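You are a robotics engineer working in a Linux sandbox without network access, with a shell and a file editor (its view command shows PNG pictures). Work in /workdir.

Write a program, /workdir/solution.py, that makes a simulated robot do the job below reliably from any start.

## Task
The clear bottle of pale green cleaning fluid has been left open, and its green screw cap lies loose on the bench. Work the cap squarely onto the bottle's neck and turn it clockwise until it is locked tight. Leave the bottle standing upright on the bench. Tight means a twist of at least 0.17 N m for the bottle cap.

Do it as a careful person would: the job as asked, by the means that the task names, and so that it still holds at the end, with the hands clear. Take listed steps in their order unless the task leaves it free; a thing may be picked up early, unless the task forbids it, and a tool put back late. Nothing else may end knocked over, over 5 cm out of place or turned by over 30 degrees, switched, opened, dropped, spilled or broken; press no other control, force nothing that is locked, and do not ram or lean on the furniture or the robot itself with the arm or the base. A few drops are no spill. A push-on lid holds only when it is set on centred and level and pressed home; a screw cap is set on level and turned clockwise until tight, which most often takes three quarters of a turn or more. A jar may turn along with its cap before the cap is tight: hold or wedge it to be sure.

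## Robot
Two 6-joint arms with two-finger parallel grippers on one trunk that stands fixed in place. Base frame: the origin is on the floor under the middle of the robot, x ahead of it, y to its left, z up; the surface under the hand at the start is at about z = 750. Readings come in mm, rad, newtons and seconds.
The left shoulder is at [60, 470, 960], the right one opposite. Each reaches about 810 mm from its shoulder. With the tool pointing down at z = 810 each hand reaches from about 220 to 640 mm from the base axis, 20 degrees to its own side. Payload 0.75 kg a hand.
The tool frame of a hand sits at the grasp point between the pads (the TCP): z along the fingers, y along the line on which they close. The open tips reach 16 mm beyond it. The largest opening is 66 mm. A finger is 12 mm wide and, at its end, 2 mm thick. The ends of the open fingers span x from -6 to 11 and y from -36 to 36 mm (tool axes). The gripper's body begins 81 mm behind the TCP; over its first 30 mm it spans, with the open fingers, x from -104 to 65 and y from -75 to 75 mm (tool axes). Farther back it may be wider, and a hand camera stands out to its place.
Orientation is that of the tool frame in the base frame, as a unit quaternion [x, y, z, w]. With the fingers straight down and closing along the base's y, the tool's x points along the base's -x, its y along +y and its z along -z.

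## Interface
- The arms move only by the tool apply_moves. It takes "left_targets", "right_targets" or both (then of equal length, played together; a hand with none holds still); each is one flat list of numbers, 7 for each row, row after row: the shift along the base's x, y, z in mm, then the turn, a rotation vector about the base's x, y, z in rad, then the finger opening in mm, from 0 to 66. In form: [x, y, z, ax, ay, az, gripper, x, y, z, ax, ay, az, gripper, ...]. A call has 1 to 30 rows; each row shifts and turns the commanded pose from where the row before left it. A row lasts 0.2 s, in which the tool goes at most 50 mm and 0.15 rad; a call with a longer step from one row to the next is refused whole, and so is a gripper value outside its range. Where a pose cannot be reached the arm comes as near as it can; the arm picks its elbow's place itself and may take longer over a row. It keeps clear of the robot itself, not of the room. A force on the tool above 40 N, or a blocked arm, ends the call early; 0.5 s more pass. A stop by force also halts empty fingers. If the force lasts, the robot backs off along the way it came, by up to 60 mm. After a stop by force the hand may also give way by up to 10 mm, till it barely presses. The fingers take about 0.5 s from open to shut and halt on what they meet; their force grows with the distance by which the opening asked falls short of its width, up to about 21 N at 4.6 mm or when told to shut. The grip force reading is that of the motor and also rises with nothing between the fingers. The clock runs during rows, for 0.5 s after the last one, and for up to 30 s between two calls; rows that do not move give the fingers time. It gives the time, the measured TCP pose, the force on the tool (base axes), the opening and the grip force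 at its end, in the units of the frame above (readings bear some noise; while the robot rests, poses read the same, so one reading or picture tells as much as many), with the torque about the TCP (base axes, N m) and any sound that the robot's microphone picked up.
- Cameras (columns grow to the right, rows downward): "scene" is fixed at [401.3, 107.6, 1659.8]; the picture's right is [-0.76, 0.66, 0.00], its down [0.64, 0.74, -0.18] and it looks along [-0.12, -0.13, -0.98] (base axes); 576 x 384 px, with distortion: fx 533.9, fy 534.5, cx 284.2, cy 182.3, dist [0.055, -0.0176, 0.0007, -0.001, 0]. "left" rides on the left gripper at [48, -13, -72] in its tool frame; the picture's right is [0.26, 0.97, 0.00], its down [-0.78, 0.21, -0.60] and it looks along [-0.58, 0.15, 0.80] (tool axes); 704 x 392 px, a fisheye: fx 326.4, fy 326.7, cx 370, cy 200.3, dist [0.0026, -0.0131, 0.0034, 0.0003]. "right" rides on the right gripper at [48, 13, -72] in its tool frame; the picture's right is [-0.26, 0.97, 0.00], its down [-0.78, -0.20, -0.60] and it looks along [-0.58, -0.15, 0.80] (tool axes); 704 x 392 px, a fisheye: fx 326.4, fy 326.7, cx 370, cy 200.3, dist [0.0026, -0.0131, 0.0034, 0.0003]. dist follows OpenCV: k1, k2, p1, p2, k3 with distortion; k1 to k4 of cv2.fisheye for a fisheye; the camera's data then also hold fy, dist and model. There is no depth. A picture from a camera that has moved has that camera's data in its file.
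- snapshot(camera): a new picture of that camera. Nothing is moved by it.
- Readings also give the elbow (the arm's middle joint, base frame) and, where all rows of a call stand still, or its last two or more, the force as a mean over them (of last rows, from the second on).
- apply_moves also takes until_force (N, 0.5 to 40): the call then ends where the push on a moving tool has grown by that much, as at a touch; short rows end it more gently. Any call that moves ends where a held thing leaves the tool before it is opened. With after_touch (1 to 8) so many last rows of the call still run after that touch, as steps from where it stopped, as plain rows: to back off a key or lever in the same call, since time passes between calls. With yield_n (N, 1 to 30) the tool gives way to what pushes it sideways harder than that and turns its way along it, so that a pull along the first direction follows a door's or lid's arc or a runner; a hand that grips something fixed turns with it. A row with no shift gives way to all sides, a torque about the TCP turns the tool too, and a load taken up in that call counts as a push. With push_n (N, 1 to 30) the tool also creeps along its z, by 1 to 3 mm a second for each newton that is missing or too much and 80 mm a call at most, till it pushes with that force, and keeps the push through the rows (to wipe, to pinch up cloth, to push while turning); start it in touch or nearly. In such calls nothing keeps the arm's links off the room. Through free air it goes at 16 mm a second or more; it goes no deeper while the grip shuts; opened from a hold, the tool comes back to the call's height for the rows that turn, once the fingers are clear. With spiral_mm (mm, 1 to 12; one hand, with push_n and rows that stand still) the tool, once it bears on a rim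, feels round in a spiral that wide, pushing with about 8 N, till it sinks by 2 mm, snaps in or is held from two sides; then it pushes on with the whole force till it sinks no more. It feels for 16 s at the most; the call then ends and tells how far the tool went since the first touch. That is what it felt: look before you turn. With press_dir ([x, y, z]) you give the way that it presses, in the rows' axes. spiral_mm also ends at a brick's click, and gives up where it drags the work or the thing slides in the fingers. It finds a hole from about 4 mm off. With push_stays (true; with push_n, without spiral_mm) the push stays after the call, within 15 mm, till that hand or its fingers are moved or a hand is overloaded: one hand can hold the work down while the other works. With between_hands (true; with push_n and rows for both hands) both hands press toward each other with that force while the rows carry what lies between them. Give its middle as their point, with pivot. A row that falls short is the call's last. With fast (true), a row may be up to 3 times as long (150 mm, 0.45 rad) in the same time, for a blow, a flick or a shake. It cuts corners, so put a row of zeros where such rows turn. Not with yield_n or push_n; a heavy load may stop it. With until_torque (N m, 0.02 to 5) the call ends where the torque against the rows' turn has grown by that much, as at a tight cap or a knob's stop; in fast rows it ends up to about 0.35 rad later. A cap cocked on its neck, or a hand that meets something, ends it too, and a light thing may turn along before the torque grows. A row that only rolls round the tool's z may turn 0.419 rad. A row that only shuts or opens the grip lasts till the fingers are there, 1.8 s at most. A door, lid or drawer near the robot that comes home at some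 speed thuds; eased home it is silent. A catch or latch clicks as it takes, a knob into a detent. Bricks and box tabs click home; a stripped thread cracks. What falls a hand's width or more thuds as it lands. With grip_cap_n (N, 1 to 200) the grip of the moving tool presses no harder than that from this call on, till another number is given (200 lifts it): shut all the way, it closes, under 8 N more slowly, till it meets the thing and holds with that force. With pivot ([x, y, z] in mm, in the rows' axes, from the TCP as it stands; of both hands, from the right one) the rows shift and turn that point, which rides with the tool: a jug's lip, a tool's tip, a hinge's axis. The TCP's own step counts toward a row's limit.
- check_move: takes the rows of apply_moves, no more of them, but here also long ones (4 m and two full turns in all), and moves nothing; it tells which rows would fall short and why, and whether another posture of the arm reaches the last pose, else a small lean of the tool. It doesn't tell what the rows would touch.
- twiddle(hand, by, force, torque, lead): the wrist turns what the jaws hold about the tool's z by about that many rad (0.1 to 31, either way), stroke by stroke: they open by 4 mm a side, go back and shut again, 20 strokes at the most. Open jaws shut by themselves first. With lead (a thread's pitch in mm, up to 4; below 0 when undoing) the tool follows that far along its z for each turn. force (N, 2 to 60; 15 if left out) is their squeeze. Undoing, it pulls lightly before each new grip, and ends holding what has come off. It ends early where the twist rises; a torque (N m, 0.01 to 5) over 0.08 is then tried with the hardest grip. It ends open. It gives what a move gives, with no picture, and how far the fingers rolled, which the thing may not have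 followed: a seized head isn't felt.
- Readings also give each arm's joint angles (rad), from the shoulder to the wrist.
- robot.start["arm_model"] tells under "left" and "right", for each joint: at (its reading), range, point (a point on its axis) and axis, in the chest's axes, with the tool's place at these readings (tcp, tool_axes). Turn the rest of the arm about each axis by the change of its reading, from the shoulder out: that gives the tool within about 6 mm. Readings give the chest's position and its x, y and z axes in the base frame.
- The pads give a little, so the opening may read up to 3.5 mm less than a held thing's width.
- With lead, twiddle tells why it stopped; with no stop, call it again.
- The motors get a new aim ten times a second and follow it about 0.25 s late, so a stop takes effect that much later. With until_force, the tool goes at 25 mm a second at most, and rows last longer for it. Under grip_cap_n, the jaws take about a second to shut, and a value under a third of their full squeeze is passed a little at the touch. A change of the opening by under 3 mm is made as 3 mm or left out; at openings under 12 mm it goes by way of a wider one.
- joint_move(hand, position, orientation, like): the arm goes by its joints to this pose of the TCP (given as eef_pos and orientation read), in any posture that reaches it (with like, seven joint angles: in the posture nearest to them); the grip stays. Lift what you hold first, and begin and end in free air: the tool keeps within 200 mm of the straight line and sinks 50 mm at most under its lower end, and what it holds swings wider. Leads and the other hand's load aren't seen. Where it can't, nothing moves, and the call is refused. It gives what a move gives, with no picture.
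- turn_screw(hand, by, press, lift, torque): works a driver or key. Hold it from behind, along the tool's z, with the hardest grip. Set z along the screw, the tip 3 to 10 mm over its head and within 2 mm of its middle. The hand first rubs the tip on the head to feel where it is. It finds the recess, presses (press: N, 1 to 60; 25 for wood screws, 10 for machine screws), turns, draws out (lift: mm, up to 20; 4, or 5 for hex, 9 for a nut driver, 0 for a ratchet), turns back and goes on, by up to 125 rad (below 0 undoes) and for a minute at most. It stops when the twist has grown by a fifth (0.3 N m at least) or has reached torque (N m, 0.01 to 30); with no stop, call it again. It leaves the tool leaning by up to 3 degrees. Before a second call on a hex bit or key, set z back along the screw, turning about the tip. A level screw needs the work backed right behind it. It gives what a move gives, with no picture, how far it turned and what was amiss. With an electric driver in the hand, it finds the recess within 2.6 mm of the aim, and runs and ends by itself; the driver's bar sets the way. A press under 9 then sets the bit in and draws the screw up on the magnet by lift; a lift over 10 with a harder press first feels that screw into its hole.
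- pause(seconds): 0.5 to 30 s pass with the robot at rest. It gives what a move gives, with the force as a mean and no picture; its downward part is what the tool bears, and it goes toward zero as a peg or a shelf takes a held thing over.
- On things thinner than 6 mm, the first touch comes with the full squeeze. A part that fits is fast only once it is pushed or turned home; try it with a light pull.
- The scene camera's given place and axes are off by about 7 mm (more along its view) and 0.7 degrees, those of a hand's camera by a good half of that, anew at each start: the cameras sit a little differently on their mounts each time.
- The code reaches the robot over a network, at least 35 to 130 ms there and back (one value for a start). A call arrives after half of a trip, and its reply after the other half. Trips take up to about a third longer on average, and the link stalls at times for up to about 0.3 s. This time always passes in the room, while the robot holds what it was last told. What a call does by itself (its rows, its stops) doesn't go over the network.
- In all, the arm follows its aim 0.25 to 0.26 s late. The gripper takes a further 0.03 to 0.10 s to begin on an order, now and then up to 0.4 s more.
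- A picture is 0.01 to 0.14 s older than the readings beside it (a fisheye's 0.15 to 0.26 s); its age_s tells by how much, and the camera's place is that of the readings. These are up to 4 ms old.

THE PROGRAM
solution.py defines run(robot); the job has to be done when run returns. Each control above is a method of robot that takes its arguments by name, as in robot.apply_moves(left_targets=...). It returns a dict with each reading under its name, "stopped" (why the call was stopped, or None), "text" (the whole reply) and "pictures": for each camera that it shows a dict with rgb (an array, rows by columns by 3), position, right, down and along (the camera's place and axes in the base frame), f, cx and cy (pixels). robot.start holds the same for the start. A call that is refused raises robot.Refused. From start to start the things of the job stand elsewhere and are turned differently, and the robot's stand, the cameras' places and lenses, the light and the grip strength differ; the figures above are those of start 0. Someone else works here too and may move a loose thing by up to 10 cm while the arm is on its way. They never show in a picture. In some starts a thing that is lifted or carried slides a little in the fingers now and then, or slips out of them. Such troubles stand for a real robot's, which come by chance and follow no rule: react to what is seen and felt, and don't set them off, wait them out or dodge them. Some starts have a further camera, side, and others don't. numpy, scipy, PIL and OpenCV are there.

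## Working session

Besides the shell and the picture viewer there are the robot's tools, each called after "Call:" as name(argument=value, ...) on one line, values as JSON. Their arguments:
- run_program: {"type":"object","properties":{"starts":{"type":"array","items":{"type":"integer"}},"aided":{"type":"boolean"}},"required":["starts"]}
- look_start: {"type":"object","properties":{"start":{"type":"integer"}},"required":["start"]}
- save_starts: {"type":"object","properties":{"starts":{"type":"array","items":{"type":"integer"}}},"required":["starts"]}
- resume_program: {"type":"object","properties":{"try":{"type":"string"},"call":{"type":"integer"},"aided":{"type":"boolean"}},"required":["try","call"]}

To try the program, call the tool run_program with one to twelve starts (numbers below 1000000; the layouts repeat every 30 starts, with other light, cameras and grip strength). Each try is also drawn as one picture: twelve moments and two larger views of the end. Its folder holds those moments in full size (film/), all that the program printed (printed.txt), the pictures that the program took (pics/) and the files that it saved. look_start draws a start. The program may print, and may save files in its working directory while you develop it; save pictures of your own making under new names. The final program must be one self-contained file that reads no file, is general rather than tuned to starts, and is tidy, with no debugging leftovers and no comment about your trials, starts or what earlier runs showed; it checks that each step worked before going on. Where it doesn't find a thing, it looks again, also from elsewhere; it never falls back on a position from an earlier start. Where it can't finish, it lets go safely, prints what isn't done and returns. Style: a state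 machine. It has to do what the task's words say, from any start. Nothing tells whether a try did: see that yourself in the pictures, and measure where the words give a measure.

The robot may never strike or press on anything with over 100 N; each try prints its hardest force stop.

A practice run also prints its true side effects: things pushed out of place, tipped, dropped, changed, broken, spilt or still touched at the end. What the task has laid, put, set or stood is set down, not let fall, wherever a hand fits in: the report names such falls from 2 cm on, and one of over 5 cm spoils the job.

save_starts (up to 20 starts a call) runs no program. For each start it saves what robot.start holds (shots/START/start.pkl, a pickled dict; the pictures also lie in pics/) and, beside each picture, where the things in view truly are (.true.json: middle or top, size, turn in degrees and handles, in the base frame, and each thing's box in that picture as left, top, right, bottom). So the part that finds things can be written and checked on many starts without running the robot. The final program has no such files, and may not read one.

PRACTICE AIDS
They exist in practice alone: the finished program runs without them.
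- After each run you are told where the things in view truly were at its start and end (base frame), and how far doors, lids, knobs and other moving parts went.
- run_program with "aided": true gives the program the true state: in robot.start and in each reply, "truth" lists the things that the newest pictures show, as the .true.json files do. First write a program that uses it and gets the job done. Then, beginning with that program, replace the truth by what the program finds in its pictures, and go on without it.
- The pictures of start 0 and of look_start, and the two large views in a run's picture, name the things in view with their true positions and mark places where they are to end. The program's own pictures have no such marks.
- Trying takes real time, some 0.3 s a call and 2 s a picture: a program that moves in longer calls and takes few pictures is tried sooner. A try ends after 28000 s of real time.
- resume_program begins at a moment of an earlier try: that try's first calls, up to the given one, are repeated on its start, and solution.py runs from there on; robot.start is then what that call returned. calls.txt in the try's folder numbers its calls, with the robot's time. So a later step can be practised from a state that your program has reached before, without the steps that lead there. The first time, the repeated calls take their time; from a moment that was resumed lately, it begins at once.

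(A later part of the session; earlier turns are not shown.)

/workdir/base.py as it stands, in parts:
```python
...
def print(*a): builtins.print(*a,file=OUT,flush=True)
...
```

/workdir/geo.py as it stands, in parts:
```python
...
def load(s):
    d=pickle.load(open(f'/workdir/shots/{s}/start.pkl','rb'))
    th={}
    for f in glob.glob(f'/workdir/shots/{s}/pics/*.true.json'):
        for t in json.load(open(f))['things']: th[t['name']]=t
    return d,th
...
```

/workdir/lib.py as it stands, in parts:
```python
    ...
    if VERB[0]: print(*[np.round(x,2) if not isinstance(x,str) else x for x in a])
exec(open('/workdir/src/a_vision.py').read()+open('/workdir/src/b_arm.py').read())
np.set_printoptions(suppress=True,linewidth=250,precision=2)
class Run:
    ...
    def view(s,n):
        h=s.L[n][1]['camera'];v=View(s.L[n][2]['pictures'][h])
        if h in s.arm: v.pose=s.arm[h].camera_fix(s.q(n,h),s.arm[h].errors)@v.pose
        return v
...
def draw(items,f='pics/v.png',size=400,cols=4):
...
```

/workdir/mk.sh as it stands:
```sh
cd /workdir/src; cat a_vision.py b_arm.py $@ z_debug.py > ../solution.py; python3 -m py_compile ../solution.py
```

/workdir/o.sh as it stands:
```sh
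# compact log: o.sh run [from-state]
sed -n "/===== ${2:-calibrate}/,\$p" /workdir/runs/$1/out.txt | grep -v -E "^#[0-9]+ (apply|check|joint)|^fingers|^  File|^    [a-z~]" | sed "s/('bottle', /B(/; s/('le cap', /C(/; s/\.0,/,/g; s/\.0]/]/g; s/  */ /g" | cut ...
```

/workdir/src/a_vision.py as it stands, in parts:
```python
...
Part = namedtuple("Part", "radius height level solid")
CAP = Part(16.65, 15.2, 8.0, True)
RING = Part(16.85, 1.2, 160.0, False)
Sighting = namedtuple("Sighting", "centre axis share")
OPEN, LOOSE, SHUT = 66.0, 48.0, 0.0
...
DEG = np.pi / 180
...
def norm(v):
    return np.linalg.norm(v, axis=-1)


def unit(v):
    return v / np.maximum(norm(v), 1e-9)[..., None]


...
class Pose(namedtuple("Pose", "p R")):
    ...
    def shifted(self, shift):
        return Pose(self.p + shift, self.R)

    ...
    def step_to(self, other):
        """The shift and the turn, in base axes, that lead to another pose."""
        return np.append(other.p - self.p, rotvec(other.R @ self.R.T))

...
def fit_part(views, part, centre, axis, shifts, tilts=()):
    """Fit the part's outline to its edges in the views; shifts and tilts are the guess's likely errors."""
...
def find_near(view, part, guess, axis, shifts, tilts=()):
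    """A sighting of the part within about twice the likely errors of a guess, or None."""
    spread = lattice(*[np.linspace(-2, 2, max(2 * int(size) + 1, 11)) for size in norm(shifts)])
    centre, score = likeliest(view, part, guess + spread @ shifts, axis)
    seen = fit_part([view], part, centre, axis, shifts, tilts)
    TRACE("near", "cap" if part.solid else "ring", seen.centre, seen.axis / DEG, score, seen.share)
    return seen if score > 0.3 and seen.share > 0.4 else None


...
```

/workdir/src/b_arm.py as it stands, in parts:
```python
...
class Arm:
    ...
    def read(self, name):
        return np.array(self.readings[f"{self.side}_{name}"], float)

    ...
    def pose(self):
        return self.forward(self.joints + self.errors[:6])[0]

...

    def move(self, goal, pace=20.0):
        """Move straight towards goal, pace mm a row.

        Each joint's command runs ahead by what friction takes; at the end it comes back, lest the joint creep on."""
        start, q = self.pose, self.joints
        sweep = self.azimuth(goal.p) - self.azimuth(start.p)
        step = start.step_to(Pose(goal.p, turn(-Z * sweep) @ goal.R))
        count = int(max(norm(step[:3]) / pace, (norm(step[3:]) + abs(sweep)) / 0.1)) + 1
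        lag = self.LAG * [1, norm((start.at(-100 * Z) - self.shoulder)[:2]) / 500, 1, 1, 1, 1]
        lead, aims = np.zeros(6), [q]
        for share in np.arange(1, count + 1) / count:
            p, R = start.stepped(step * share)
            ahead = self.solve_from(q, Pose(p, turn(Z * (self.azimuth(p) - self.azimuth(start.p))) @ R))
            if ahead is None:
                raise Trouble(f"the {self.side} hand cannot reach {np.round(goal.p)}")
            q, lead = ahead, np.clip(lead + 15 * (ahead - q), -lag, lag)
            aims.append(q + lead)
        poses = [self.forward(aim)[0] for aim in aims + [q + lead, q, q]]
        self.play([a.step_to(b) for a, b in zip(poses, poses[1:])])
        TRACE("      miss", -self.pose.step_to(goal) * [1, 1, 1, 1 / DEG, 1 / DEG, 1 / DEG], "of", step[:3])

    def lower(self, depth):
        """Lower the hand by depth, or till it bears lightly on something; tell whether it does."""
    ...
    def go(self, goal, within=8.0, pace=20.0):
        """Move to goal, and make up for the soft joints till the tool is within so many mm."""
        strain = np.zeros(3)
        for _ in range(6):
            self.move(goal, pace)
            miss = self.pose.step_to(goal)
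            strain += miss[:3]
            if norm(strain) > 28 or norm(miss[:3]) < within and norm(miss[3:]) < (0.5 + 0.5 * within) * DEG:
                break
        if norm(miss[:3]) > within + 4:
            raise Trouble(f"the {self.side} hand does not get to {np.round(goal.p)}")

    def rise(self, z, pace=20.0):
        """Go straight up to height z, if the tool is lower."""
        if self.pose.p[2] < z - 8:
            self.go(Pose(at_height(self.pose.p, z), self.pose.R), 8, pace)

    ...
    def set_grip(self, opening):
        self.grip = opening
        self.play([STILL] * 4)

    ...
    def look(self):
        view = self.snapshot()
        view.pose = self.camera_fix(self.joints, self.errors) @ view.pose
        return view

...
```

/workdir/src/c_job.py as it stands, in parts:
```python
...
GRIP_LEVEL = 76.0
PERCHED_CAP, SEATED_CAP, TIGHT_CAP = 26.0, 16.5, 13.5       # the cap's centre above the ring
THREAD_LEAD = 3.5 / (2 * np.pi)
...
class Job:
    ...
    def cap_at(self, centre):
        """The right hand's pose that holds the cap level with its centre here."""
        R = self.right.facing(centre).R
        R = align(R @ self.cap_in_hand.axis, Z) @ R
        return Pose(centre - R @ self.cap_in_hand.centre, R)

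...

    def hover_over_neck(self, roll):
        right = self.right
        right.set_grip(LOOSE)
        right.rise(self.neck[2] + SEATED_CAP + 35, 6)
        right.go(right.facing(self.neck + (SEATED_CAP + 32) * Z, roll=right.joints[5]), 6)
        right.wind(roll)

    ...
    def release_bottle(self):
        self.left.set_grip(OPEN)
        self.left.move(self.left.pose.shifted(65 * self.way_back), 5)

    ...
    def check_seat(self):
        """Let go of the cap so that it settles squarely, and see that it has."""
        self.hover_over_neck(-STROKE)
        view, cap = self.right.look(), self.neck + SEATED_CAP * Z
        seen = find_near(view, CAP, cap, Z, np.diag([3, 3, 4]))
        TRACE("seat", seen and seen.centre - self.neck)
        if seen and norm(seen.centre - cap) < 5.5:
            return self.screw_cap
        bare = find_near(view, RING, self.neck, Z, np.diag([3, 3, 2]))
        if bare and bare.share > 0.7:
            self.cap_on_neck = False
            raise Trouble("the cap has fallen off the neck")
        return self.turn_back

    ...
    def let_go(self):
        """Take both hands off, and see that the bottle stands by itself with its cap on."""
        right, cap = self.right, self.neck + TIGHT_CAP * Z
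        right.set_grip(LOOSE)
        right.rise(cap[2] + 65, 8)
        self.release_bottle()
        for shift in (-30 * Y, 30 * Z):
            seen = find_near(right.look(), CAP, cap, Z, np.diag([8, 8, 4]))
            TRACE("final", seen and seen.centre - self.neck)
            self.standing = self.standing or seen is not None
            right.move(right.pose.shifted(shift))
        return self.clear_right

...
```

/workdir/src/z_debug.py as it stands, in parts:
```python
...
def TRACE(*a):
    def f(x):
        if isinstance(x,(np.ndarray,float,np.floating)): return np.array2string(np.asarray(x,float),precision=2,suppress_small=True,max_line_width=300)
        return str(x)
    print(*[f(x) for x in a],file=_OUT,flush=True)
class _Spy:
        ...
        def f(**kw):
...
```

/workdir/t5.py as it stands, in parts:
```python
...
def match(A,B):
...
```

```bash
cd /workdir && python3 st.py '019*'
```

```text
019_start10 c1983/0.21 c1687/0.20 |FB |GB 0.78/0.85 |PC att90,1 ih(1.1 -0.2 9.4 -0°) |CB 0 1 0 0 1 0 |SB |GB 0.79/0.75 |FN ih(0.8 -0.1 9.6 -0°) 1.00/0.93 1.00/1.00 |SC ih(2.8 0.1 8.2 3°) o(-0.4 -0.3 31.0) o(-1.6 -1.3 15.6) |CS 1.00/0.64 seat [-1.5 0.02 17.07] |SCr free0.04 max0.49 turned288 grip33 |LG 1.00/0.67 final [-1.54 -0.1 13.75] 0.79/0.71 final [-1.69 -0.36 13.21] |CR |CL
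019_start12 c1674/0.21 c2302/0.19 |FB |GB 0.74/0.38 !!the bottle is not where it was |WL |FB |GB 0.74/0.35 !!the bottle is not where it was |WL |FB |GB 0.73/0.47 |PC att90,41 ih(0.2 0.1 9.5 -0°) |CB 0 16 |SB |GB 0.75/0.68 |CB 0 0 0 0 0 0 0 |SB |GB 0.77/0.60 |FN ih(0.6 0.4 10.5 -0°) 1.00/0.96 1.00/0.99 |SC ih(0.9 0.6 10.5 2°) o(-1.1 -0.1 30.7) o(-1.6 -1.0 16.4) |CS 0.99/0.69 seat [-1.42 -0.91 16.15] |SCr free0.04 max0.50 turned273 grip24 |LG 1.00/0.78 final [-0.41 0.96 14.11] 1.00/0.94 final [-0.16 0.09 13.45] |CR |CL
019_start21 c2098/0.19 c2132/0.19 |FB |GB 0.74/0.53 |PC att90,44 ih(0.6 -0.1 8.6 -1°) |CB 0 0 0 0 0 0 1 |SB |GB 0.77/0.67 |FN ih(0.4 0.0 11.0 1°) 1.00/0.94 1.00/1.00 |SC ih(1.4 0.4 9.9 3°) o(-0.4 -0.3 30.9) o(-1.1 -1.2 15.5) |CS 1.00/0.61 seat [1.36 0.27 20.54] |SCr free0.05 max0.62 turned289 grip26 |LG 1.00/0.78 final [0.18 -0.63 13.87] 0.83/0.78 final [0.03 -1.26 12.88] |CR |CL
019_start24 c1720/0.19 c2093/0.21 |FB |GB 0.80/0.53 |PC |CB 0 0 0 |SB |GB 0.78/0.82 |PC att90,0 ih(1.2 -0.4 8.6 -1°) |CB 1 1 0 0 1 0 |SB |GB 0.82/0.67 |FN ih(1.3 -0.5 9.0 -0°) 1.00/0.93 1.00/1.00 |SC ih(2.0 -0.1 8.5 4°) o(0.0 0.7 30.9) o(0.1 0.9 15.9) |CS 1.00/0.65 seat [1.44 1.52 19.93] |SCr free0.04 max0.58 turned291 grip34 |LG 1.00/0.76 final [-4.31 1.65 16.31] 0.88/0.74 final [-4.91 -0.45 13.03] |CR |CL
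019_start27 c1504/0.19 c1920/0.18 |FB |GB 0.71/1.00 |PC att90,-1 ih(0.7 0.1 9.3 1°) |CB 1 1 0 1 0 1 1 |SB |GB 0.75/0.76 |FN ih(0.7 0.2 9.3 1°) 1.00/0.93 1.00/1.00 |SC ih(1.6 0.6 8.6 5°) o(-0.2 -0.5 31.1) o(0.4 -0.4 16.1) |CS 1.00/0.62 seat [1.26 -0.29 18.18] |SCr free0.03 max0.37 turned279 grip21 |LG 1.00/0.81 final [-1.54 1.37 16.12] 0.88/0.83 final [-1.52 -0.53 13.29] |CR |CL
019_start29 c1480/0.19 c1668/0.19 |FB |GB 0.77/0.74 |PC att90,-1 ih(1.9 0.6 9.6 -1°) |CB 1 1 0 0 1 |SB |GB 0.75/0.93 |FN ih(1.9 0.4 10.1 -0°) 0.97/0.94 0.97/0.99 |SC ih(2.7 0.4 9.2 3°) o(-1.8 -1.9 27.0) o(-1.7 -1.1 24.6) SPIRAL o(-1.1 -0.8 14.2) |CS 1.00/0.64 seat [-0.47 -0.61 17.6] |SCr free0.04 max0.56 turned274 grip29 |LG 0.95/0.72 final [-0.92 1.25 16.61] 1.00/0.96 final [-0.63 -0.62 13.36] |CR |CL
```

```bash
cd /workdir && sh o.sh 019_start29 seat_cap | head -14; cat > t6.py <<'E'
from lib import *
import re
def sightings(run,state,kind):
    st=None;n=None;out=[]
    for l in open(f'runs/{run}/out.txt'):
        if l.startswith('====='): st=l[6:].strip()
        m=re.match(r'#(\d+) snap',l)
        if m: n=int(m[1])
        if l.startswith('near '+kind) and st==state:
            v=[float(x) for x in re.findall(r'-?\d+\.?\d*',l)];out.append((n,np.array(v[:3]),unit(np.array(v[3:6])),v[6],v[7]))
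    return out
if __name__=='__main__':
    it=[]
    for run,state,kind,part,k in (('019_start12','grip_bottle','ring',RING,0),('019_start12','grip_bottle','ring',RING,4),('019_start21','grip_bottle','ring',RING,0),('019_start27','grip_bottle','ring',RING,0),('019_start21','check_seat','cap',CAP,0),('019_start12','check_seat','cap',CAP,0),('019_start27','let_go','cap',CAP,0),('019_start27','let_go','cap',CAP,1)):
        r=Run(run);n,c,ax,_,_=sightings(run,state,kind)[k];it.append((r.view(n),part,c,ax));print(run,n)
    draw(it)
E
python3 t6.py
```

```text
===== seat_cap
 miss [-7.5 5.89 4.25 0.75 0.61 0.73] of [ 32.8 -30.39 -6.16]
 miss [-0.91 -0.92 -1.59 0. 0.08 0.12] of [ 7.5 -5.89 -4.25]
#130 snap right B([374, -64, 839], 103, 0) C([373, -64, 952], -79, 0)
near cap [368.03 -56.87 952.33] [-1.98 -2.77 57.19] 0.96 0.64
in hand [2.7 0.38 9.15] [ 3.12 -0.24 -57.21]
 miss [ 0.81 0.28 1.98 -0.05 -0.08 0.07] of [ 0.91 0.72 -9.81]
 miss [ 0.72 1.09 0.32 0.31 -0.02 0.05] of [-0.81 -0.28 -1.98]
 miss [-0.87 -0.8 -2.88 -0.11 0.28 0.02] of [-0.72 -1.09 -0.32]
 miss [ 0.31 -1.22 -1.27 -0.41 -0.13 0.04] of [0.87 0.8 2.88]
 miss [ 1.62 1.89 4.34 0.67 -0.23 0.07] of [-0.31 1.22 1.27]
 miss [-1.79 -1.82 -4.04 -0.58 0.19 -0.5 ] of [-1.62 -1.89 -4.34]
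OFFSET [-1.83 -1.91 26.97]
 miss [ 0.01 -0.4 3. -0. -0. -0.02] of [ 0. 0. -5.]
019_start12 53
019_start12 168
019_start21 53
019_start27 53
019_start21 150
019_start12 204
019_start27 186
019_start27 189
```

View /workdir/pics/v.png

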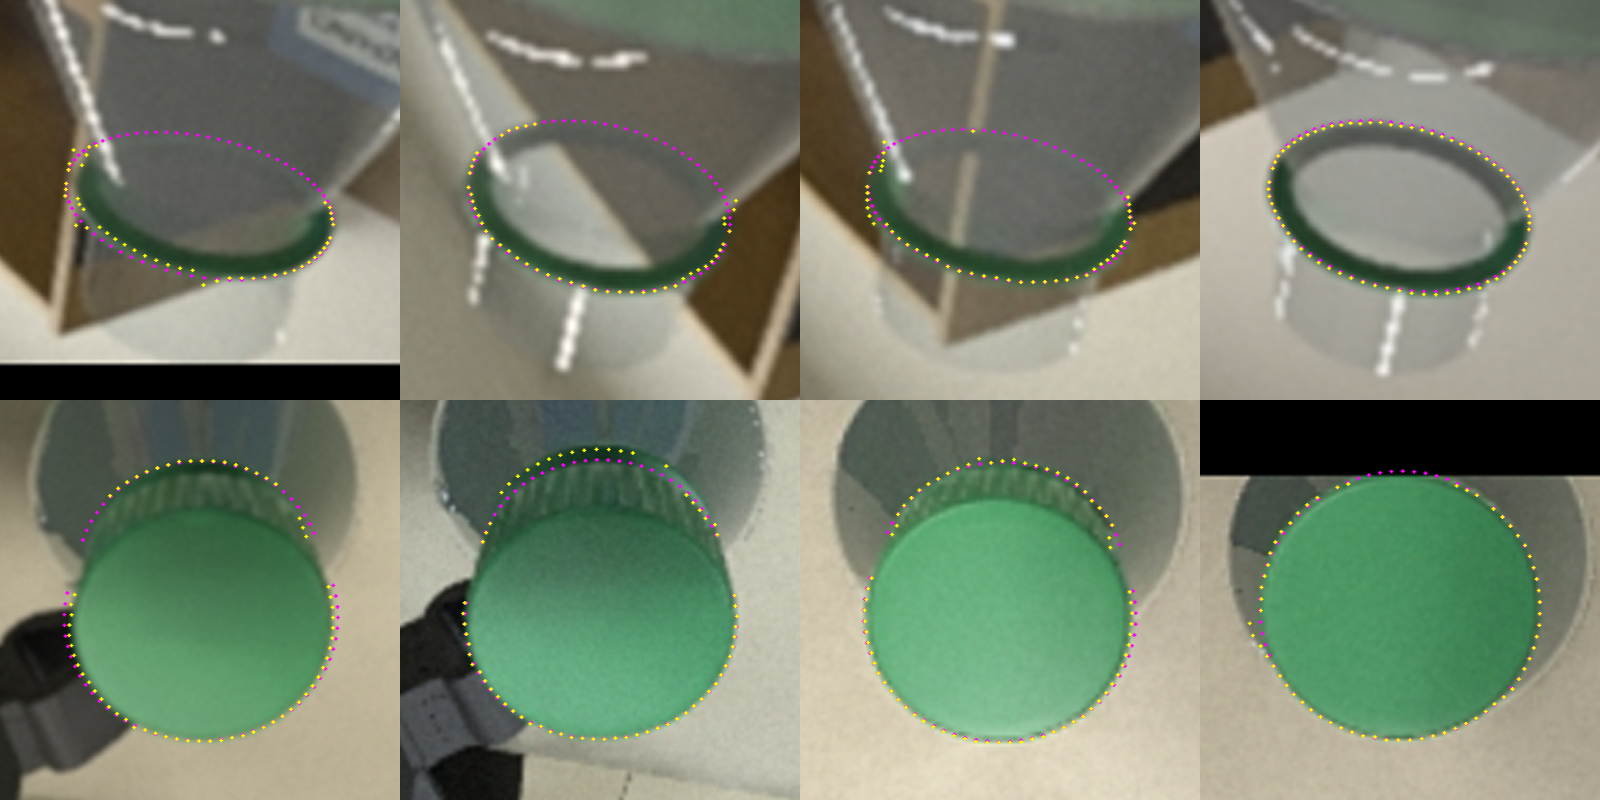

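```bash
cd /workdir && cat > t7.py <<'E'
from t6 import *
import glob
it=[]
for d in sorted(glob.glob('runs/019*')+glob.glob('runs/017*')):
    run=d[5:];S=[sightings(run,s,'cap')[:1] for s in('check_seat','let_go')]
    if not S[0]: continue
    r=Run(run);neck=np.array([float(x) for x in re.findall(r'-?\d+\.?\d*',[l for l in open(d+'/out.txt') if l.startswith('neck')][-1])[:3]])
    o=run
    for (n,*_), in S:
        v=r.view(n);sh=[];F=[]
        levels=np.arange(10.5,26,1.5)
        for level in levels:
            part=Part(16.7,level+8.2,0,True);f=fit_part([v],part,neck+(level+7)/2*Z,Z,np.diag([4,4,3]));sh.append(f.share);F.append(f.centre-neck-(level+7)/2*Z)
        k=np.argmax(sh);o+=' | %s best %.1f %s'%(' '.join('%2d'%min(99,100*x) for x in sh),levels[k],F[k])
    print(o)
E
python3 t7.py
```

```text
017_start17 | 87 86 90 83 77 73 61 63 63 62 29 best 13.5 [0.1  0.33 2.52] | 95 95 87 81 80 79 76 65 63 66 34 best 10.5 [0.25 1.61 4.19]
017_start18 | 86 88 87 87 81 70 62 56 61 62 27 best 12.0 [ 1.25 -1.15  4.53] | 93 90 86 86 81 76 63 62 63 38 36 best 10.5 [ 0.26 -0.03  3.39]
017_start19 | 84 97 99 93 83 76 65 66 65 27 37 best 13.5 [0.27 0.62 2.52] | 94 95 97 90 86 72 66 65 61 34 34 best 13.5 [ 0.78 -0.16 -0.72]
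017_start20 | 77 81 86 86 84 72 63 62 61 25 27 best 13.5 [ 0.46 -1.6   2.52] | 91 94 90 86 83 72 61 59 61 34 33 best 12.0 [ 0.04 -1.45  1.34]
017_start22 | 83 94 97 98 95 84 70 69 65 38 38 best 15.0 [ 1.47 -0.68  0.59] | 94 94 94 93 90 80 65 63 65 37 36 best 10.5 [2.01 0.53 3.34]
017_start23 | 86 91 90 90 88 79 68 68 63 62 31 best 12.0 [0.32 0.22 4.21] | 97 94 98 97 91 80 68 69 63 38 36 best 13.5 [-1.27 -2.16 -1.38]
017_start24 | 91 88 90 90 84 75 68 59 59 59 29 best 10.5 [-0.31  1.27  6.46] | 93 93 90 87 86 68 68 66 68 33 33 best 10.5 [-2.51  0.5   3.78]
017_start25 | 81 90 90 87 84 76 65 65 63 63 30 best 12.0 [-0.06  0.99  4.37] | 94 98 94 95 90 73 70 70 65 38 34 best 12.0 [-0.62  0.27  1.13]
017_start26 | 83 88 93 86 81 68 65 66 65 65 30 best 13.5 [0.17 0.57 2.33] | 94 98 97 93 87 81 68 65 66 38 37 best 12.0 [-0.46  0.71  0.99]
017_start27 | 86 94 94 95 90 73 70 65 68 65 34 best 15.0 [-0.63 -0.33  0.02] | 80 84 83 77 73 65 61 59 58 58 27 best 12.0 [-2.09 -1.33  1.06]
017_start28 | 80 84 83 83 77 75 69 61 59 58 29 best 12.0 [ 0.51 -0.34  4.47] | 93 90 91 87 83 69 66 66 65 34 33 best 10.5 [-0.82  2.36  3.55]
019_start10 | 84 84 90 90 87 75 69 65 63 63 61 best 13.5 [-1.74  0.05  3.35] | 77 79 76 75 73 66 63 62 62 62 23 best 12.0 [-1.73 -0.12  1.83]
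019_start12 | 76 83 83 83 81 72 65 55 55 59 26 best 12.0 [-1.01 -0.78  4.55] | 93 87 90 86 81 76 75 62 62 40 36 best 10.5 [-0.49  0.47  2.82]
019_start21 | 86 84 84 86 81 70 63 58 61 59 59 best 10.5 [-0.19 -0.29  7.19] | 93 90 88 81 83 68 66 65 65 62 37 best 10.5 [ 0.17 -0.89  2.55]
019_start24 | 77 81 84 83 75 69 54 65 65 62 31 best 13.5 [-1.    1.17  2.72] | 86 90 88 81 80 69 68 68 63 29 26 best 12.0 [-4.74  0.36  1.71]
019_start27 | 91 93 93 95 95 80 73 68 58 58 36 best 15.0 [-0.09 -0.53  1.16] | 93 97 93 94 83 75 70 66 68 34 31 best 12.0 [-1.69 -0.03  1.52]
019_start29 | 77 86 84 68 68 63 62 55 56 58 33 best 12.0 [-0.75 -0.64  5.04] | 88 88 87 84 80 72 69 68 63 27 29 best 10.5 [-0.99 -0.19  3.65]
```

```bash
cd /workdir && cat > ed.py <<'E'
class F:
    def __init__(s,n): s.p='/workdir/src/'+n;s.s=open(s.p).read()
    def rep(s,a,b):
        assert s.s.count(a)==1,(s.s.count(a),a)
        s.s=s.s.replace(a,b);open(s.p,'w').write(s.s)
    def cut(s,a,b,new):
        i=s.s.index(a);j=s.s.index(b,i);s.s=s.s[:i]+new+s.s[j:];open(s.p,'w').write(s.s)
A,B,C=F('a_vision.py'),F('b_arm.py'),F('c_job.py')
E
python3 - <<'E'
from ed import *
A.rep("RING = Part(16.85, 1.2, 160.0, False)\n","RING = Part(16.85, 1.2, 160.0, False)       # the green ring at the foot of the bottle's neck\nCAPPED = Part(16.7, 21.7, 170.2, True)      # ring and tight cap as one\n")
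A.rep("score > 0.3 and seen.share > 0.4 else","score > 0.4 and seen.share > (0.4 if part.solid else 0.25) else")
B.rep("def move(self, goal, pace=20.0):","def move(self, goal, pace=20.0, boost=1.0):")
B.rep("lag = self.LAG * [1,","lag = boost * self.LAG * [1,")
B.cut("        strain = np.zeros(3)\n","        if norm(miss[:3]) > within + 4",'''        strain, miss, boost = np.zeros(3), np.zeros(6), 1.0
        for _ in range(8):
            self.move(goal, pace, boost)
            earlier, miss = miss, self.pose.step_to(goal)
            boost *= 0.7 if miss[:3] @ earlier[:3] < 0 else 1
            strain += miss[:3]
            if norm(strain) > 28 or (norm(miss[:3]) < within and norm(miss[3:]) < (0.5 + 0.5 * within) * DEG):
                break
''')
C.rep("PERCHED_CAP, SEATED_CAP, TIGHT_CAP = 26.0, 16.5, 13.5 ","PERCHED_CAP, SEATED_CAP = 26.0, 16.5 ")
C.rep("    def hover_over_neck(self, roll):",'''    def sees_cap_on_neck(self, gap):
        """Whether the right camera shows the cap square on the upright neck, about so many mm from screwed down."""
        centre = self.neck + (CAPPED.level - RING.level + gap) * Z
        seen = find_near(self.right.look(), CAPPED, centre, Z, np.diag([7, 7, 4]))
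        TRACE("seat", seen and seen.centre - centre)
        return seen is not None and seen.share > 0.6 and abs(seen.centre[2] - centre[2]) < 4

    def hover_over_neck(self, roll):''')
C.cut("        view, cap = self.right.look(), self.neck + SEATED_CAP * Z","        if bare and",'''        if self.sees_cap_on_neck(2.0):
            return self.screw_cap
        bare = find_near(self.right.look(), RING, self.neck, Z, np.diag([3, 3, 2]))
''')
C.cut("        right, cap = self.right, self.neck + TIGHT_CAP * Z","        return self.clear_right",'''        self.right.set_grip(LOOSE)
        self.right.rise(self.neck[2] + 60, 8)
        self.release_bottle()
        for height in (60, 90):
            self.right.rise(self.neck[2] + height)
            self.standing = self.standing or self.sees_cap_on_neck(0.0)
''')
E
cat > src/f1.py <<'E'
# fault injection (dev only)
_J=Job
class Job(_J):
    def __init__(s,robot):
        _J.__init__(s,robot);s.n=0
        s.mode=MODES[int(abs(robot.start['left_eef_pos'][0])*10+.5)%len(MODES)];TRACE("TROUBLE MODE",s.mode);print(s.mode)
    def seat_cap(s):
        s.n+=1
        if s.n==1 and s.mode=='drop':
            s.right.go(s.right.pose.shifted([-10,-40,0]));s.right.set_grip(LOOSE);s.right.set_grip(SHUT)
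        if s.n==1 and s.mode=='off':
            s.neck=s.neck+[5,4,0]
        if s.n==1 and s.mode=='perch':
            s.right.go(s.cap_at(s.neck+[3.5,0,42]),4);s.right.go(s.cap_at(s.neck+[3.5,0,30]),1.5,3);s.right.lower(6)
            s.cap_on_neck=True;return s.check_seat
        return _J.seat_cap(s)
MODES=['drop','off','perch']
E
sh mk.sh c_job.py f1.py; python3 - <<'E'
import pickle,glob
print([(int(f.split('/')[-2]),int(abs(pickle.load(open(f,'rb'))['left_eef_pos'][0])*10+.5)%3) for f in sorted(glob.glob('/workdir/shots/*/start.pkl'))])
E
```

```text
[(0, 0), (1, 1), (10, 0), (11, 0), (12, 2), (14, 2), (15, 0), (16, 2), (17, 2), (18, 1), (19, 2), (2, 1), (20, 0), (21, 0), (22, 1), (23, 0), (24, 0), (25, 2), (26, 1), (27, 2), (28, 1), (29, 1), (3, 0), (30, 1), (31, 2), (32, 1), (33, 2), (34, 1), (35, 0), (36, 1), (37, 0), (38, 2), (4, 1), (43, 0), (5, 0), (6, 1), (7, 1), (8, 2), (9, 0)]
```

Call:
run_program(starts=[0,10,1,16,19], aided=true)

```text
start 0: the program ran to its end; ended at 623 s after 472 calls; force stops 0; side effects: fluid bottle/cap was dropped, not set down; picture: runs/020_start0/film.png
truly, at the start (base frame, mm): cleaning fluid bottle middle [468.0, 93.0, 839.0], turned -59.0 degrees; bottle cap middle [420.0, -50.0, 758.0], turned -90.0 degrees; fan rotor middle [547.0, 410.0, 1156.0], turned to -0.2 degrees (shut 0.0, open 360.0); tilting fan head middle [547.0, 439.0, 1157.0], turned to -0.0 degrees (shut 0.0, open 30.0); speaker module middle [642.0, -77.0, 789.0], turned -88.0 degrees; opened phone middle [692.0, -56.0, 789.0], turned -88.0 degrees; logic board middle [702.0, -64.0, 788.0], turned -88.0 degrees
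truly, at the end (base frame, mm): cleaning fluid bottle middle [413.0, 87.0, 839.0], turned -63.0 degrees; speaker module middle [649.0, 206.0, 800.0], turned -85.0 degrees; opened phone middle [697.0, 230.0, 800.0], turned -85.0 degrees; table fan middle [551.0, 474.0, 935.0], turned -90.0 degrees; logic board middle [707.0, 223.0, 799.0], turned -85.0 degrees; opened phone middle [709.0, 228.0, 793.0], turned -81.0 degrees; mobile phone middle [710.0, 224.0, 786.0], turned -88.0 degrees; speaker module middle [642.0, -77.0, 789.0], turned -88.0 degrees; lamp switch middle [716.0, 301.0, 768.0], turned to 12.0 degrees (shut -12.0, open 12.0); inline switch middle [716.0, 301.0, 761.0], turned -78.0 degrees; ribbed parts tray middle [726.0, 288.0, 752.0], turned -90.0 degrees; opened phone middle [692.0, -56.0, 789.0], turned -88.0 degrees; tweezer arm middle [709.0, -186.0, 792.0], turned to 3.2 degrees (shut 0.0, open 3.0); curved tweezers middle [719.0, -189.0, 787.0], turned -5.0 degrees; logic board middle [702.0, -64.0, 788.0], turned -88.0 degrees; left folding leg middle [768.0, 93.0, 760.0], turned to 0.1 degrees (shut 0.0, open 102.0)
truly, parts that move: fan rotor turns from 0 (shut) to 360 (open) degrees: -0.2 at the start, -0.2 to -0.2 on the way, -0.2 at the end; tilting fan head turns from 0 (shut) to 30 (open) degrees: -0 at the start, -0 to -0 on the way, -0 at the end; tweezer arm turns from 0 (shut) to 3 (open) degrees: 3.2 at the start, 3.2 to 3.2 on the way, 3.2 at the end; fan dial turns from 0 (shut) to 120 (open) degrees: 0 at the start, 0 to 0 on the way, 0 at the end; cross screwdriver swivel turns from 0 (shut) to 360 (open) degrees: -1.6 at the start, -1.6 to -1.6 on the way, -1.6 at the end; lamp switch turns from -12 (shut) to 12 (open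) degrees: 12 at the start, 12 to 12 on the way, 12 at the end; left folding leg turns from 0 (shut) to 102 (open) degrees: 0.1 at the start, 0.1 to 0.1 on the way, 0.1 at the end; right folding leg turns from 0 (shut) to 102 (open) degrees: 0.1 at the start, 0.1 to 0.1 on the way, 0.1 at the end
drop
seat_cap: the cap is not in the hand
pick_cap: the cap is not to be seen
pick_cap: the cap is not to be seen
pick_cap: the cap is not to be seen
pick_cap: the cap is not to be seen
pick_cap: the cap is not to be seen
pick_cap: the cap is not to be seen
pick_cap: the cap is not to be seen
pick_cap: the cap is not to be seen
pick_cap: the cap is not to be seen
pick_cap: the cap is out of reach
Not done: the cap is not on the bottle.

start 10: the program ran to its end; ended at 1254 s after 714 calls; force stops 0; side effects: none; picture: runs/020_start10/film.png
truly, at the start (base frame, mm): cleaning fluid bottle middle [435.0, 100.0, 839.0], turned -113.0 degrees; bottle cap middle [420.0, -100.0, 758.0], turned -90.0 degrees; fan rotor middle [547.0, 360.0, 1156.0], turned to -0.2 degrees (shut 0.0, open 360.0); tilting fan head middle [547.0, 389.0, 1157.0], turned to -0.0 degrees (shut 0.0, open 30.0); speaker module middle [642.0, -127.0, 789.0], turned -88.0 degrees; opened phone middle [692.0, -106.0, 789.0], turned -88.0 degrees; table fan middle [551.0, 424.0, 935.0], turned -90.0 degrees
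truly, at the end (base frame, mm): 
truly, parts that move: fan rotor turns from 0 (shut) to 360 (open) degrees: -0.2 at the start, -0.2 to -0.2 on the way, -0.2 at the end; tilting fan head turns from 0 (shut) to 30 (open) degrees: -0 at the start, -0 to -0 on the way, -0 at the end; tweezer arm turns from 0 (shut) to 3 (open) degrees: 3.2 at the start, 3.2 to 3.2 on the way, 3.2 at the end; fan dial turns from 0 (shut) to 120 (open) degrees: 0 at the start, 0 to 0 on the way, 0 at the end; lamp switch turns from -12 (shut) to 12 (open) degrees: 12 at the start, 12 to 12 on the way, 12 at the end; left folding leg turns from 0 (shut) to 102 (open) degrees: 0.1 at the start, 0.1 to 0.1 on the way, 0.1 at the end; right folding leg turns from 0 (shut) to 102 (open) degrees: 0.1 at the start, 0.1 to 0.1 on the way, 0.1 at the end
drop
seat_cap: the cap is not in the hand
seat_cap: the cap slides in the fingers
seat_cap: the cap does not go onto the neck
seat_cap: the cap does not go onto the neck
seat_cap: the cap does not go onto the neck
seat_cap: the cap does not go onto the neck
seat_cap: the cap does not go onto the neck
seat_cap: the cap does not go onto the neck
seat_cap: the cap does not go onto the neck
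seat_cap: the cap does not go onto the neck
seat_cap: the cap does not go onto the neck
Not done: the cap is not on the bottle.

start 1: the program ran to its end; ended at 389 s after 240 calls; force stops 0; side effects: none; picture: runs/020_start1/film.png
truly, at the start (base frame, mm): cleaning fluid bottle middle [480.0, 152.0, 839.0], turned 112.0 degrees; fan rotor middle [547.0, 459.0, 1156.0], turned to -0.2 degrees (shut 0.0, open 360.0); tilting fan head middle [547.0, 489.0, 1157.0], turned to -0.0 degrees (shut 0.0, open 30.0); bottle cap middle [420.0, 0.0, 758.0], turned -90.0 degrees; speaker module middle [649.0, 256.0, 800.0], turned -85.0 degrees; table fan middle [551.0, 524.0, 935.0], turned -90.0 degrees
truly, at the end (base frame, mm): cleaning fluid bottle middle [383.0, -68.0, 839.0], turned 96.0 degrees; bottle cap middle [383.0, -68.0, 923.0], turned -1.0 degrees; speaker module middle [642.0, -27.0, 789.0], turned -88.0 degrees; opened phone middle [692.0, -6.0, 789.0], turned -88.0 degrees; logic board middle [702.0, -14.0, 788.0], turned -88.0 degrees; curved tweezers middle [719.0, -139.0, 787.0], turned -5.0 degrees; tweezer arm middle [709.0, -136.0, 792.0], turned to 3.2 degrees (shut 0.0, open 3.0); rear camera middle [753.0, -24.0, 789.0], turned -88.0 degrees; repair mat middle [750.0, 0.0, 786.0], turned -88.0 degrees
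truly, parts that move: fan rotor turns from 0 (shut) to 360 (open) degrees: -0.2 at the start, -0.2 to -0.2 on the way, -0.2 at the end; tilting fan head turns from 0 (shut) to 30 (open) degrees: -0 at the start, -0 to -0 on the way, -0 at the end; tweezer arm turns from 0 (shut) to 3 (open) degrees: 3.2 at the start, 3.2 to 3.2 on the way, 3.2 at the end; fan dial turns from 0 (shut) to 120 (open) degrees: 0 at the start, 0 to 0 on the way, 0 at the end; cross screwdriver swivel turns from 0 (shut) to 360 (open) degrees: -1.6 at the start, -1.6 to -1.6 on the way, -1.6 at the end; lamp switch turns from -12 (shut) to 12 (open) degrees: 12 at the start, 12 to 12 on the way, 12 at the end; left folding leg turns from 0 (shut) to 102 (open) degrees: 0.1 at the start, 0.1 to 0.1 on the way, 0.1 at the end; right folding leg turns from 0 (shut) to 102 (open) degrees: 0.1 at the start, 0.1 to 0.1 on the way, 0.1 at the end
off
seat_cap: the cap does not go onto the neck
Done: the cap is tight after 274 degrees, at 0.37 N m.

start 16: the program ran to its end; ended at 330 s after 210 calls; force stops 0; side effects: none; picture: runs/020_start16/film.png
truly, at the start (base frame, mm): cleaning fluid bottle middle [347.0, 70.0, 839.0], turned -117.0 degrees; fan rotor middle [547.0, 360.0, 1156.0], turned to -0.2 degrees (shut 0.0, open 360.0); fan dial middle [516.0, 431.0, 951.0], turned to 0.0 degrees (shut 0.0, open 120.0); tilting fan head middle [547.0, 389.0, 1157.0], turned to -0.0 degrees (shut 0.0, open 30.0); bottle cap middle [420.0, -100.0, 758.0], turned -90.0 degrees; table fan middle [551.0, 424.0, 935.0], turned -90.0 degrees; speaker module middle [649.0, 156.0, 800.0], turned -85.0 degrees; opened phone middle [697.0, 180.0, 800.0], turned -85.0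 degrees; logic board middle [707.0, 173.0, 799.0], turned -85.0 degrees; opened phone middle [709.0, 178.0, 793.0], turned -81.0 degrees; mobile phone middle [710.0, 174.0, 786.0], turned -88.0 degrees; speaker module middle [642.0, -127.0, 789.0], turned -88.0 degrees; inline switch middle [716.0, 251.0, 761.0], turned -78.0 degrees; ribbed parts tray middle [726.0, 238.0, 752.0], turned -90.0 degrees
truly, at the end (base frame, mm): cleaning fluid bottle middle [363.0, -65.0, 839.0], turned -115.0 degrees; bottle cap middle [363.0, -65.0, 923.0], turned 129.0 degrees; speaker module middle [649.0, 156.0, 800.0], turned -85.0 degrees; speaker module middle [642.0, -127.0, 789.0], turned -88.0 degrees; opened phone middle [692.0, -106.0, 789.0], turned -88.0 degrees; opened phone middle [697.0, 180.0, 800.0], turned -85.0 degrees; logic board middle [707.0, 173.0, 799.0], turned -85.0 degrees; logic board middle [702.0, -114.0, 788.0], turned -88.0 degrees; opened phone middle [709.0, 178.0, 793.0], turned -81.0 degrees; mobile phone middle [710.0, 174.0, 786.0], turned -88.0 degrees; tweezer arm middle [709.0, -236.0, 792.0], turned to 3.2 degrees (shut 0.0, open 3.0)
truly, parts that move: fan rotor turns from 0 (shut) to 360 (open) degrees: -0.2 at the start, -0.2 to -0.2 on the way, -0.2 at the end; fan dial turns from 0 (shut) to 120 (open) degrees: 0 at the start, 0 to 0 on the way, 0 at the end; tilting fan head turns from 0 (shut) to 30 (open) degrees: -0 at the start, -0 to -0 on the way, -0 at the end; tweezer arm turns from 0 (shut) to 3 (open) degrees: 3.2 at the start, 3.2 to 3.2 on the way, 3.2 at the end; lamp switch turns from -12 (shut) to 12 (open) degrees: 12 at the start, 12 to 12 on the way, 12 at the end; left folding leg turns from 0 (shut) to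 102 (open) degrees: 0.1 at the start, 0.1 to 0.1 on the way, 0.1 at the end; right folding leg turns from 0 (shut) to 102 (open) degrees: 0.1 at the start, 0.1 to 0.1 on the way, 0.1 at the end; cross screwdriver swivel turns from 0 (shut) to 360 (open) degrees: -1.6 at the start, -1.6 to -1.6 on the way, -1.6 at the end
perch
turn_back: the cap did not sit squarely
Done: the cap is tight after 274 degrees, at 0.38 N m.

start 19: the program ran to its end; ended at 1354 s after 753 calls; force stops 0; side effects: none; picture: runs/020_start19/film.png
truly, at the start (base frame, mm): cleaning fluid bottle middle [501.0, 139.0, 839.0], turned 117.0 degrees; fan rotor middle [547.0, 409.0, 1156.0], turned to -0.2 degrees (shut 0.0, open 360.0); bottle cap middle [420.0, -50.0, 758.0], turned -90.0 degrees; tilting fan head middle [547.0, 439.0, 1157.0], turned to -0.0 degrees (shut 0.0, open 30.0); fan dial middle [516.0, 481.0, 951.0], turned to 0.0 degrees (shut 0.0, open 120.0); speaker module middle [649.0, 206.0, 800.0], turned -85.0 degrees
truly, at the end (base frame, mm): 
truly, parts that move: fan rotor turns from 0 (shut) to 360 (open) degrees: -0.2 at the start, -0.2 to -0.2 on the way, -0.2 at the end; tilting fan head turns from 0 (shut) to 30 (open) degrees: -0 at the start, -0 to -0 on the way, -0 at the end; fan dial turns from 0 (shut) to 120 (open) degrees: 0 at the start, 0 to 0 on the way, 0 at the end; tweezer arm turns from 0 (shut) to 3 (open) degrees: 3.2 at the start, 3.2 to 3.2 on the way, 3.2 at the end; cross screwdriver swivel turns from 0 (shut) to 360 (open) degrees: -1.6 at the start, -1.6 to -1.6 on the way, -1.6 at the end; lamp switch turns from -12 (shut) to 12 (open) degrees: 12 at the start, 12 to 12 on the way, 12 at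 the end; left folding leg turns from 0 (shut) to 102 (open) degrees: 0.1 at the start, 0.1 to 0.1 on the way, 0.1 at the end; right folding leg turns from 0 (shut) to 102 (open) degrees: 0.1 at the start, 0.1 to 0.1 on the way, 0.1 at the end
perch
check_seat: the cap has fallen off the neck
seat_cap: the cap does not go onto the neck
seat_cap: the cap does not go onto the neck
seat_cap: the cap does not go onto the neck
seat_cap: the cap does not go onto the neck
seat_cap: the cap does not go onto the neck
seat_cap: the cap does not go onto the neck
seat_cap: the cap does not go onto the neck
seat_cap: the cap does not go onto the neck
seat_cap: the cap does not go onto the neck
seat_cap: the cap does not go onto the neck
Not done: the cap is not on the bottle.
```

```bash
cd /workdir && python3 st.py '020*' | cut -c1-1500
```

```text
020_start0 !!MODE drop c1592/0.19 c1979/0.22 |FB |GB 0.76/0.76 |PC att90,37 ih(0.7 0.0 10.4 -1°) |CB 0 1 0 0 0 0 |SB |GB 0.83/0.85 |FN ih(0.4 0.2 10.5 -0°) 1.00/0.97 1.00/1.00 |SC !!the cap is not in the hand |WR |PC |CB 0 0 1 0 0 |SB |GB 0.78/0.69 |PC !!the cap is not to be seen |WR |PC !!the cap is not to be seen |WR |PC !!the cap is not to be seen |WR |PC !!the cap is not to be seen |WR |PC !!the cap is not to be seen |WR |PC !!the cap is not to be seen |WR |PC !!the cap is not to be seen |WR |PC !!the cap is not to be seen |WR |PC !!the cap is not to be seen |WR |PC !!the cap is out of reach |CR |CL
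020_start1 !!MODE off c1755/0.19 c1338/0.23 |FB |GB 0.76/1.00 |PC att66,2 ih(1.4 -0.1 10.5 -23°) |CB 0 0 0 0 -5 -5 -5 |SB |GB 0.78/0.78 |FN ih(1.3 -0.3 10.0 -23°) 1.00/0.85 1.00/1.00 |SC ih(1.8 0.0 10.0 -23°) o(0.0 -0.2 30.4) o(1.3 0.9 25.4) SPIRAL o(4.1 6.8 24.7) !!the cap does not go onto the neck |WR |PC att90,2 ih(0.4 -0.3 9.2 -1°) |FN ih(0.4 -0.0 9.1 -0°) 1.00/0.96 1.00/0.94 |SC ih(1.0 0.4 8.4 1°) o(-0.0 0.8 32.5) o(0.8 1.1 17.4) |CS 1.00/0.86 seat [-0.18 -0.27 0.52] |SCr free0.04 max0.54 turned274 grip28 |LG 1.00/0.90 seat [-0.47 -1.3 -1.52] |CR |CL
020_start10 !!MODE drop c1981/0.22 c1637/0.21 |FB |GB 0.80/0.79 |PC att90,1 ih(1.1 -0.4 9.7 -0°) |CB 1 1 1 1 1 1 |SB |GB 0.78/0.74 |FN ih(0.8 -0.1 9.7 -0°) 1.00/0.96 1.00/1.00 |SC !!the cap is not in the hand |WR |PC |CB 0 0 0 0 0 |SB |GB 0.79/0.78 |PC att90,1 ih(0.1 -0.3 10.4 -2°) |CB 1 0 0 0 0 |SB |GB 0.80/0.78 |FN ih(-0.5 -0.0 12.2 -9°) 1.00/0.94 1.00/0.99 |SC ih(0.8 0.2 10.0 1°) !!the cap slides in the fingers |WR |PC att90,1 ih(-0.2 -1.4 11.8 9°) |FN ih(-0.4 -0.1 10.0 -1°) 1.00/0.86 1.00/0.86 |SC ih(1.7 0.2 8.0 4°) o(0.1 0.2 30.8) o(0.5 1.6 25.2) SPIRAL o(2.5 -5.1 24.9) !!the cap does not go onto the neck |WR |PC att90,1 ih(-0.3 -1.4 12.6 7°) |FN ih(-0.3 0.1 10.4 -1°) 1.00/0.89 1.00/0.92 |SC ih(1.3 0.1 9.5 2°) o(0.4 -0.4 31.4) o(0.6 -0.1 25.0) SPIRAL o(3.6 -8.3 25.1) !!the cap does not go onto the neck |WR |PC att90,1 ih(0.7 -0.5 10.4 5°) |FN ih(0.5 -0.2 9.8 -1°) 1.00/0.94 1.00/0.99 |SC ih(2.5 0.1 7.9 4°) o(0.9 -0.0 31.1) o(1.2 0.9 25.3) SPIRAL o(2.4 -6.0 25.4) !!the cap does not go onto the neck |WR |PC att90,1 ih(0.5 -0.3 9.6 7°) |FN ih(0.2 -0.1 9.3 -1°) 1.00/0.90 1.00/0.93 |SC ih(1.2 0.2 8.0 3°) o(0.8 0.3 31.6) o(0.7 0.9 25.2) SPIRAL o(-2.5 0.8 25.2) !!the cap does not go onto the neck |WR |PC att90,1 ih(1.1 -0.9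 9.5 6°) |FN ih(0.4 -0.5 8.7 -1°) 1.00/0.90 1.00/0.92 |SC ih(1.9 -0.2 8.0 2°) o(0.3 -0.3 31.2) o(0.3 0.8 25.8) SPIRAL o(4.2 -7.6 25.9) !!the cap does not go onto the neck |WR |PC att90,1 ih(0.1 -0.3 10.0 5°) |FN ih(-0.1 -0.2 9.7 -0°) 1.00/0.94 1.00/0.99 |SC ih
020_start16 !!MODE perch c1486/0.22 c1449/0.20 |FB |GB 0.79/0.61 |PC att90,3 ih(0.2 0.3 10.3 -0°) |CB 0 0 0 0 0 |SB |GB 0.82/0.69 |FN ih(0.3 0.3 10.4 -1°) 1.00/0.90 1.00/1.00 |SC |CS 1.00/0.57 seat [-0.18 -2.51 -2.43] 0.00/0.15 |TB !!the cap did not sit squarely |WR |CS 1.00/0.90 seat [-0.42 -0.96 1.28] |SCr free-0.02 max0.43 turned274 grip33 |LG 1.00/0.92 seat [0.08 -0.83 -0.8] |CR |CL
020_start19 !!MODE perch c2095/0.20 c1654/0.20 |FB |GB 0.72/1.00 |PC att90,3 ih(0.7 -0.2 10.7 1°) |CB 0 0 0 -1 -1 -1 -1 |SB |GB 0.77/0.58 |FN ih(0.8 -0.6 10.5 0°) 0.76/0.71 1.00/0.99 |SC |CS 0.53/0.51 seat [1.31 1.15 -18.72] 1.00/0.93 !!the cap has fallen off the neck |WR |PC |CB 0 0 0 0 0 |SB |GB 0.74/0.78 |PC att90,3 ih(1.3 -0.5 10.0 -1°) |CB 1 1 0 0 0 |SB |GB 0.77/0.61 |FN ih(0.9 -0.9 9.5 -1°) 0.76/0.71 1.00/0.93 |SC ih(1.4 -0.6 9.5 2°) o(0.7 0.1 31.6) o(1.2 1.0 26.1) SPIRAL o(3.1 -5.3 25.4) !!the cap does not go onto the neck |WR |PC att90,3 ih(0.5 -0.2 10.8 -1°) |FN ih(0.4 -0.6 10.9 -1°) 0.74/0.68 1.00/1.00 |SC ih(1.2 -0.2 10.1 2°) o(-0.7 -0.6 31.4) o(-0.1 0.3 25.7) SPIRAL o(1.4 -3.1 25.2) !!the cap does not go onto the neck |WR |PC att90,3 ih(-0.2 0.0 9.6 -1°) |FN ih(-0.2 -0.5 9.8 -1°) 0.76/0.71 1.00/0.97 |SC ih(0.4 -0.4 9.4 1°) o(0.2 -0.5 30.4) o(0.3 0.6 24.9) SPIRAL o(2.1 -7.5 24.9) !!the cap does not go onto the neck |WR |PC att90,3 ih(2.3 -0.7 9.1 -1°) |FN ih(2.2 -0.5 9.0 -2°) 0.75/0.69 1.00/0.97 |SC ih(2.8 -0.2 8.6 2°) o(-0.1 -0.3 31.3) o(0.1 0.2 25.6) SPIRAL o(-2.8 2.7 25.0) !!the cap does not go onto the neck |WR |PC att90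,3 ih(-0.4 -0.3 9.9 -1°) |FN ih(-0.1 -0.4 10.2 -1°) 0.70/0.67 1.00/0.94 |SC ih(0.7 -0.5 9.4 1°) o(0.5 -0.5 31.7) o(0.6 0.1 25.1) SPIRAL o(2.5 -7.2 25.0) !!the cap does not go onto the neck |WR |PC att90,3 ih(1.3 -0.4 8.9 -2°) |FN ih(1.6 -0.4 8.7 -1°) 0.78/0.71 1.00/0.97 |SC ih(2.2 -0.0 8.5 2°) o(-0.1 0.2 30.6) o(0.3 1.3 25.6) SPIRAL o(2.3 -5.0 2
```

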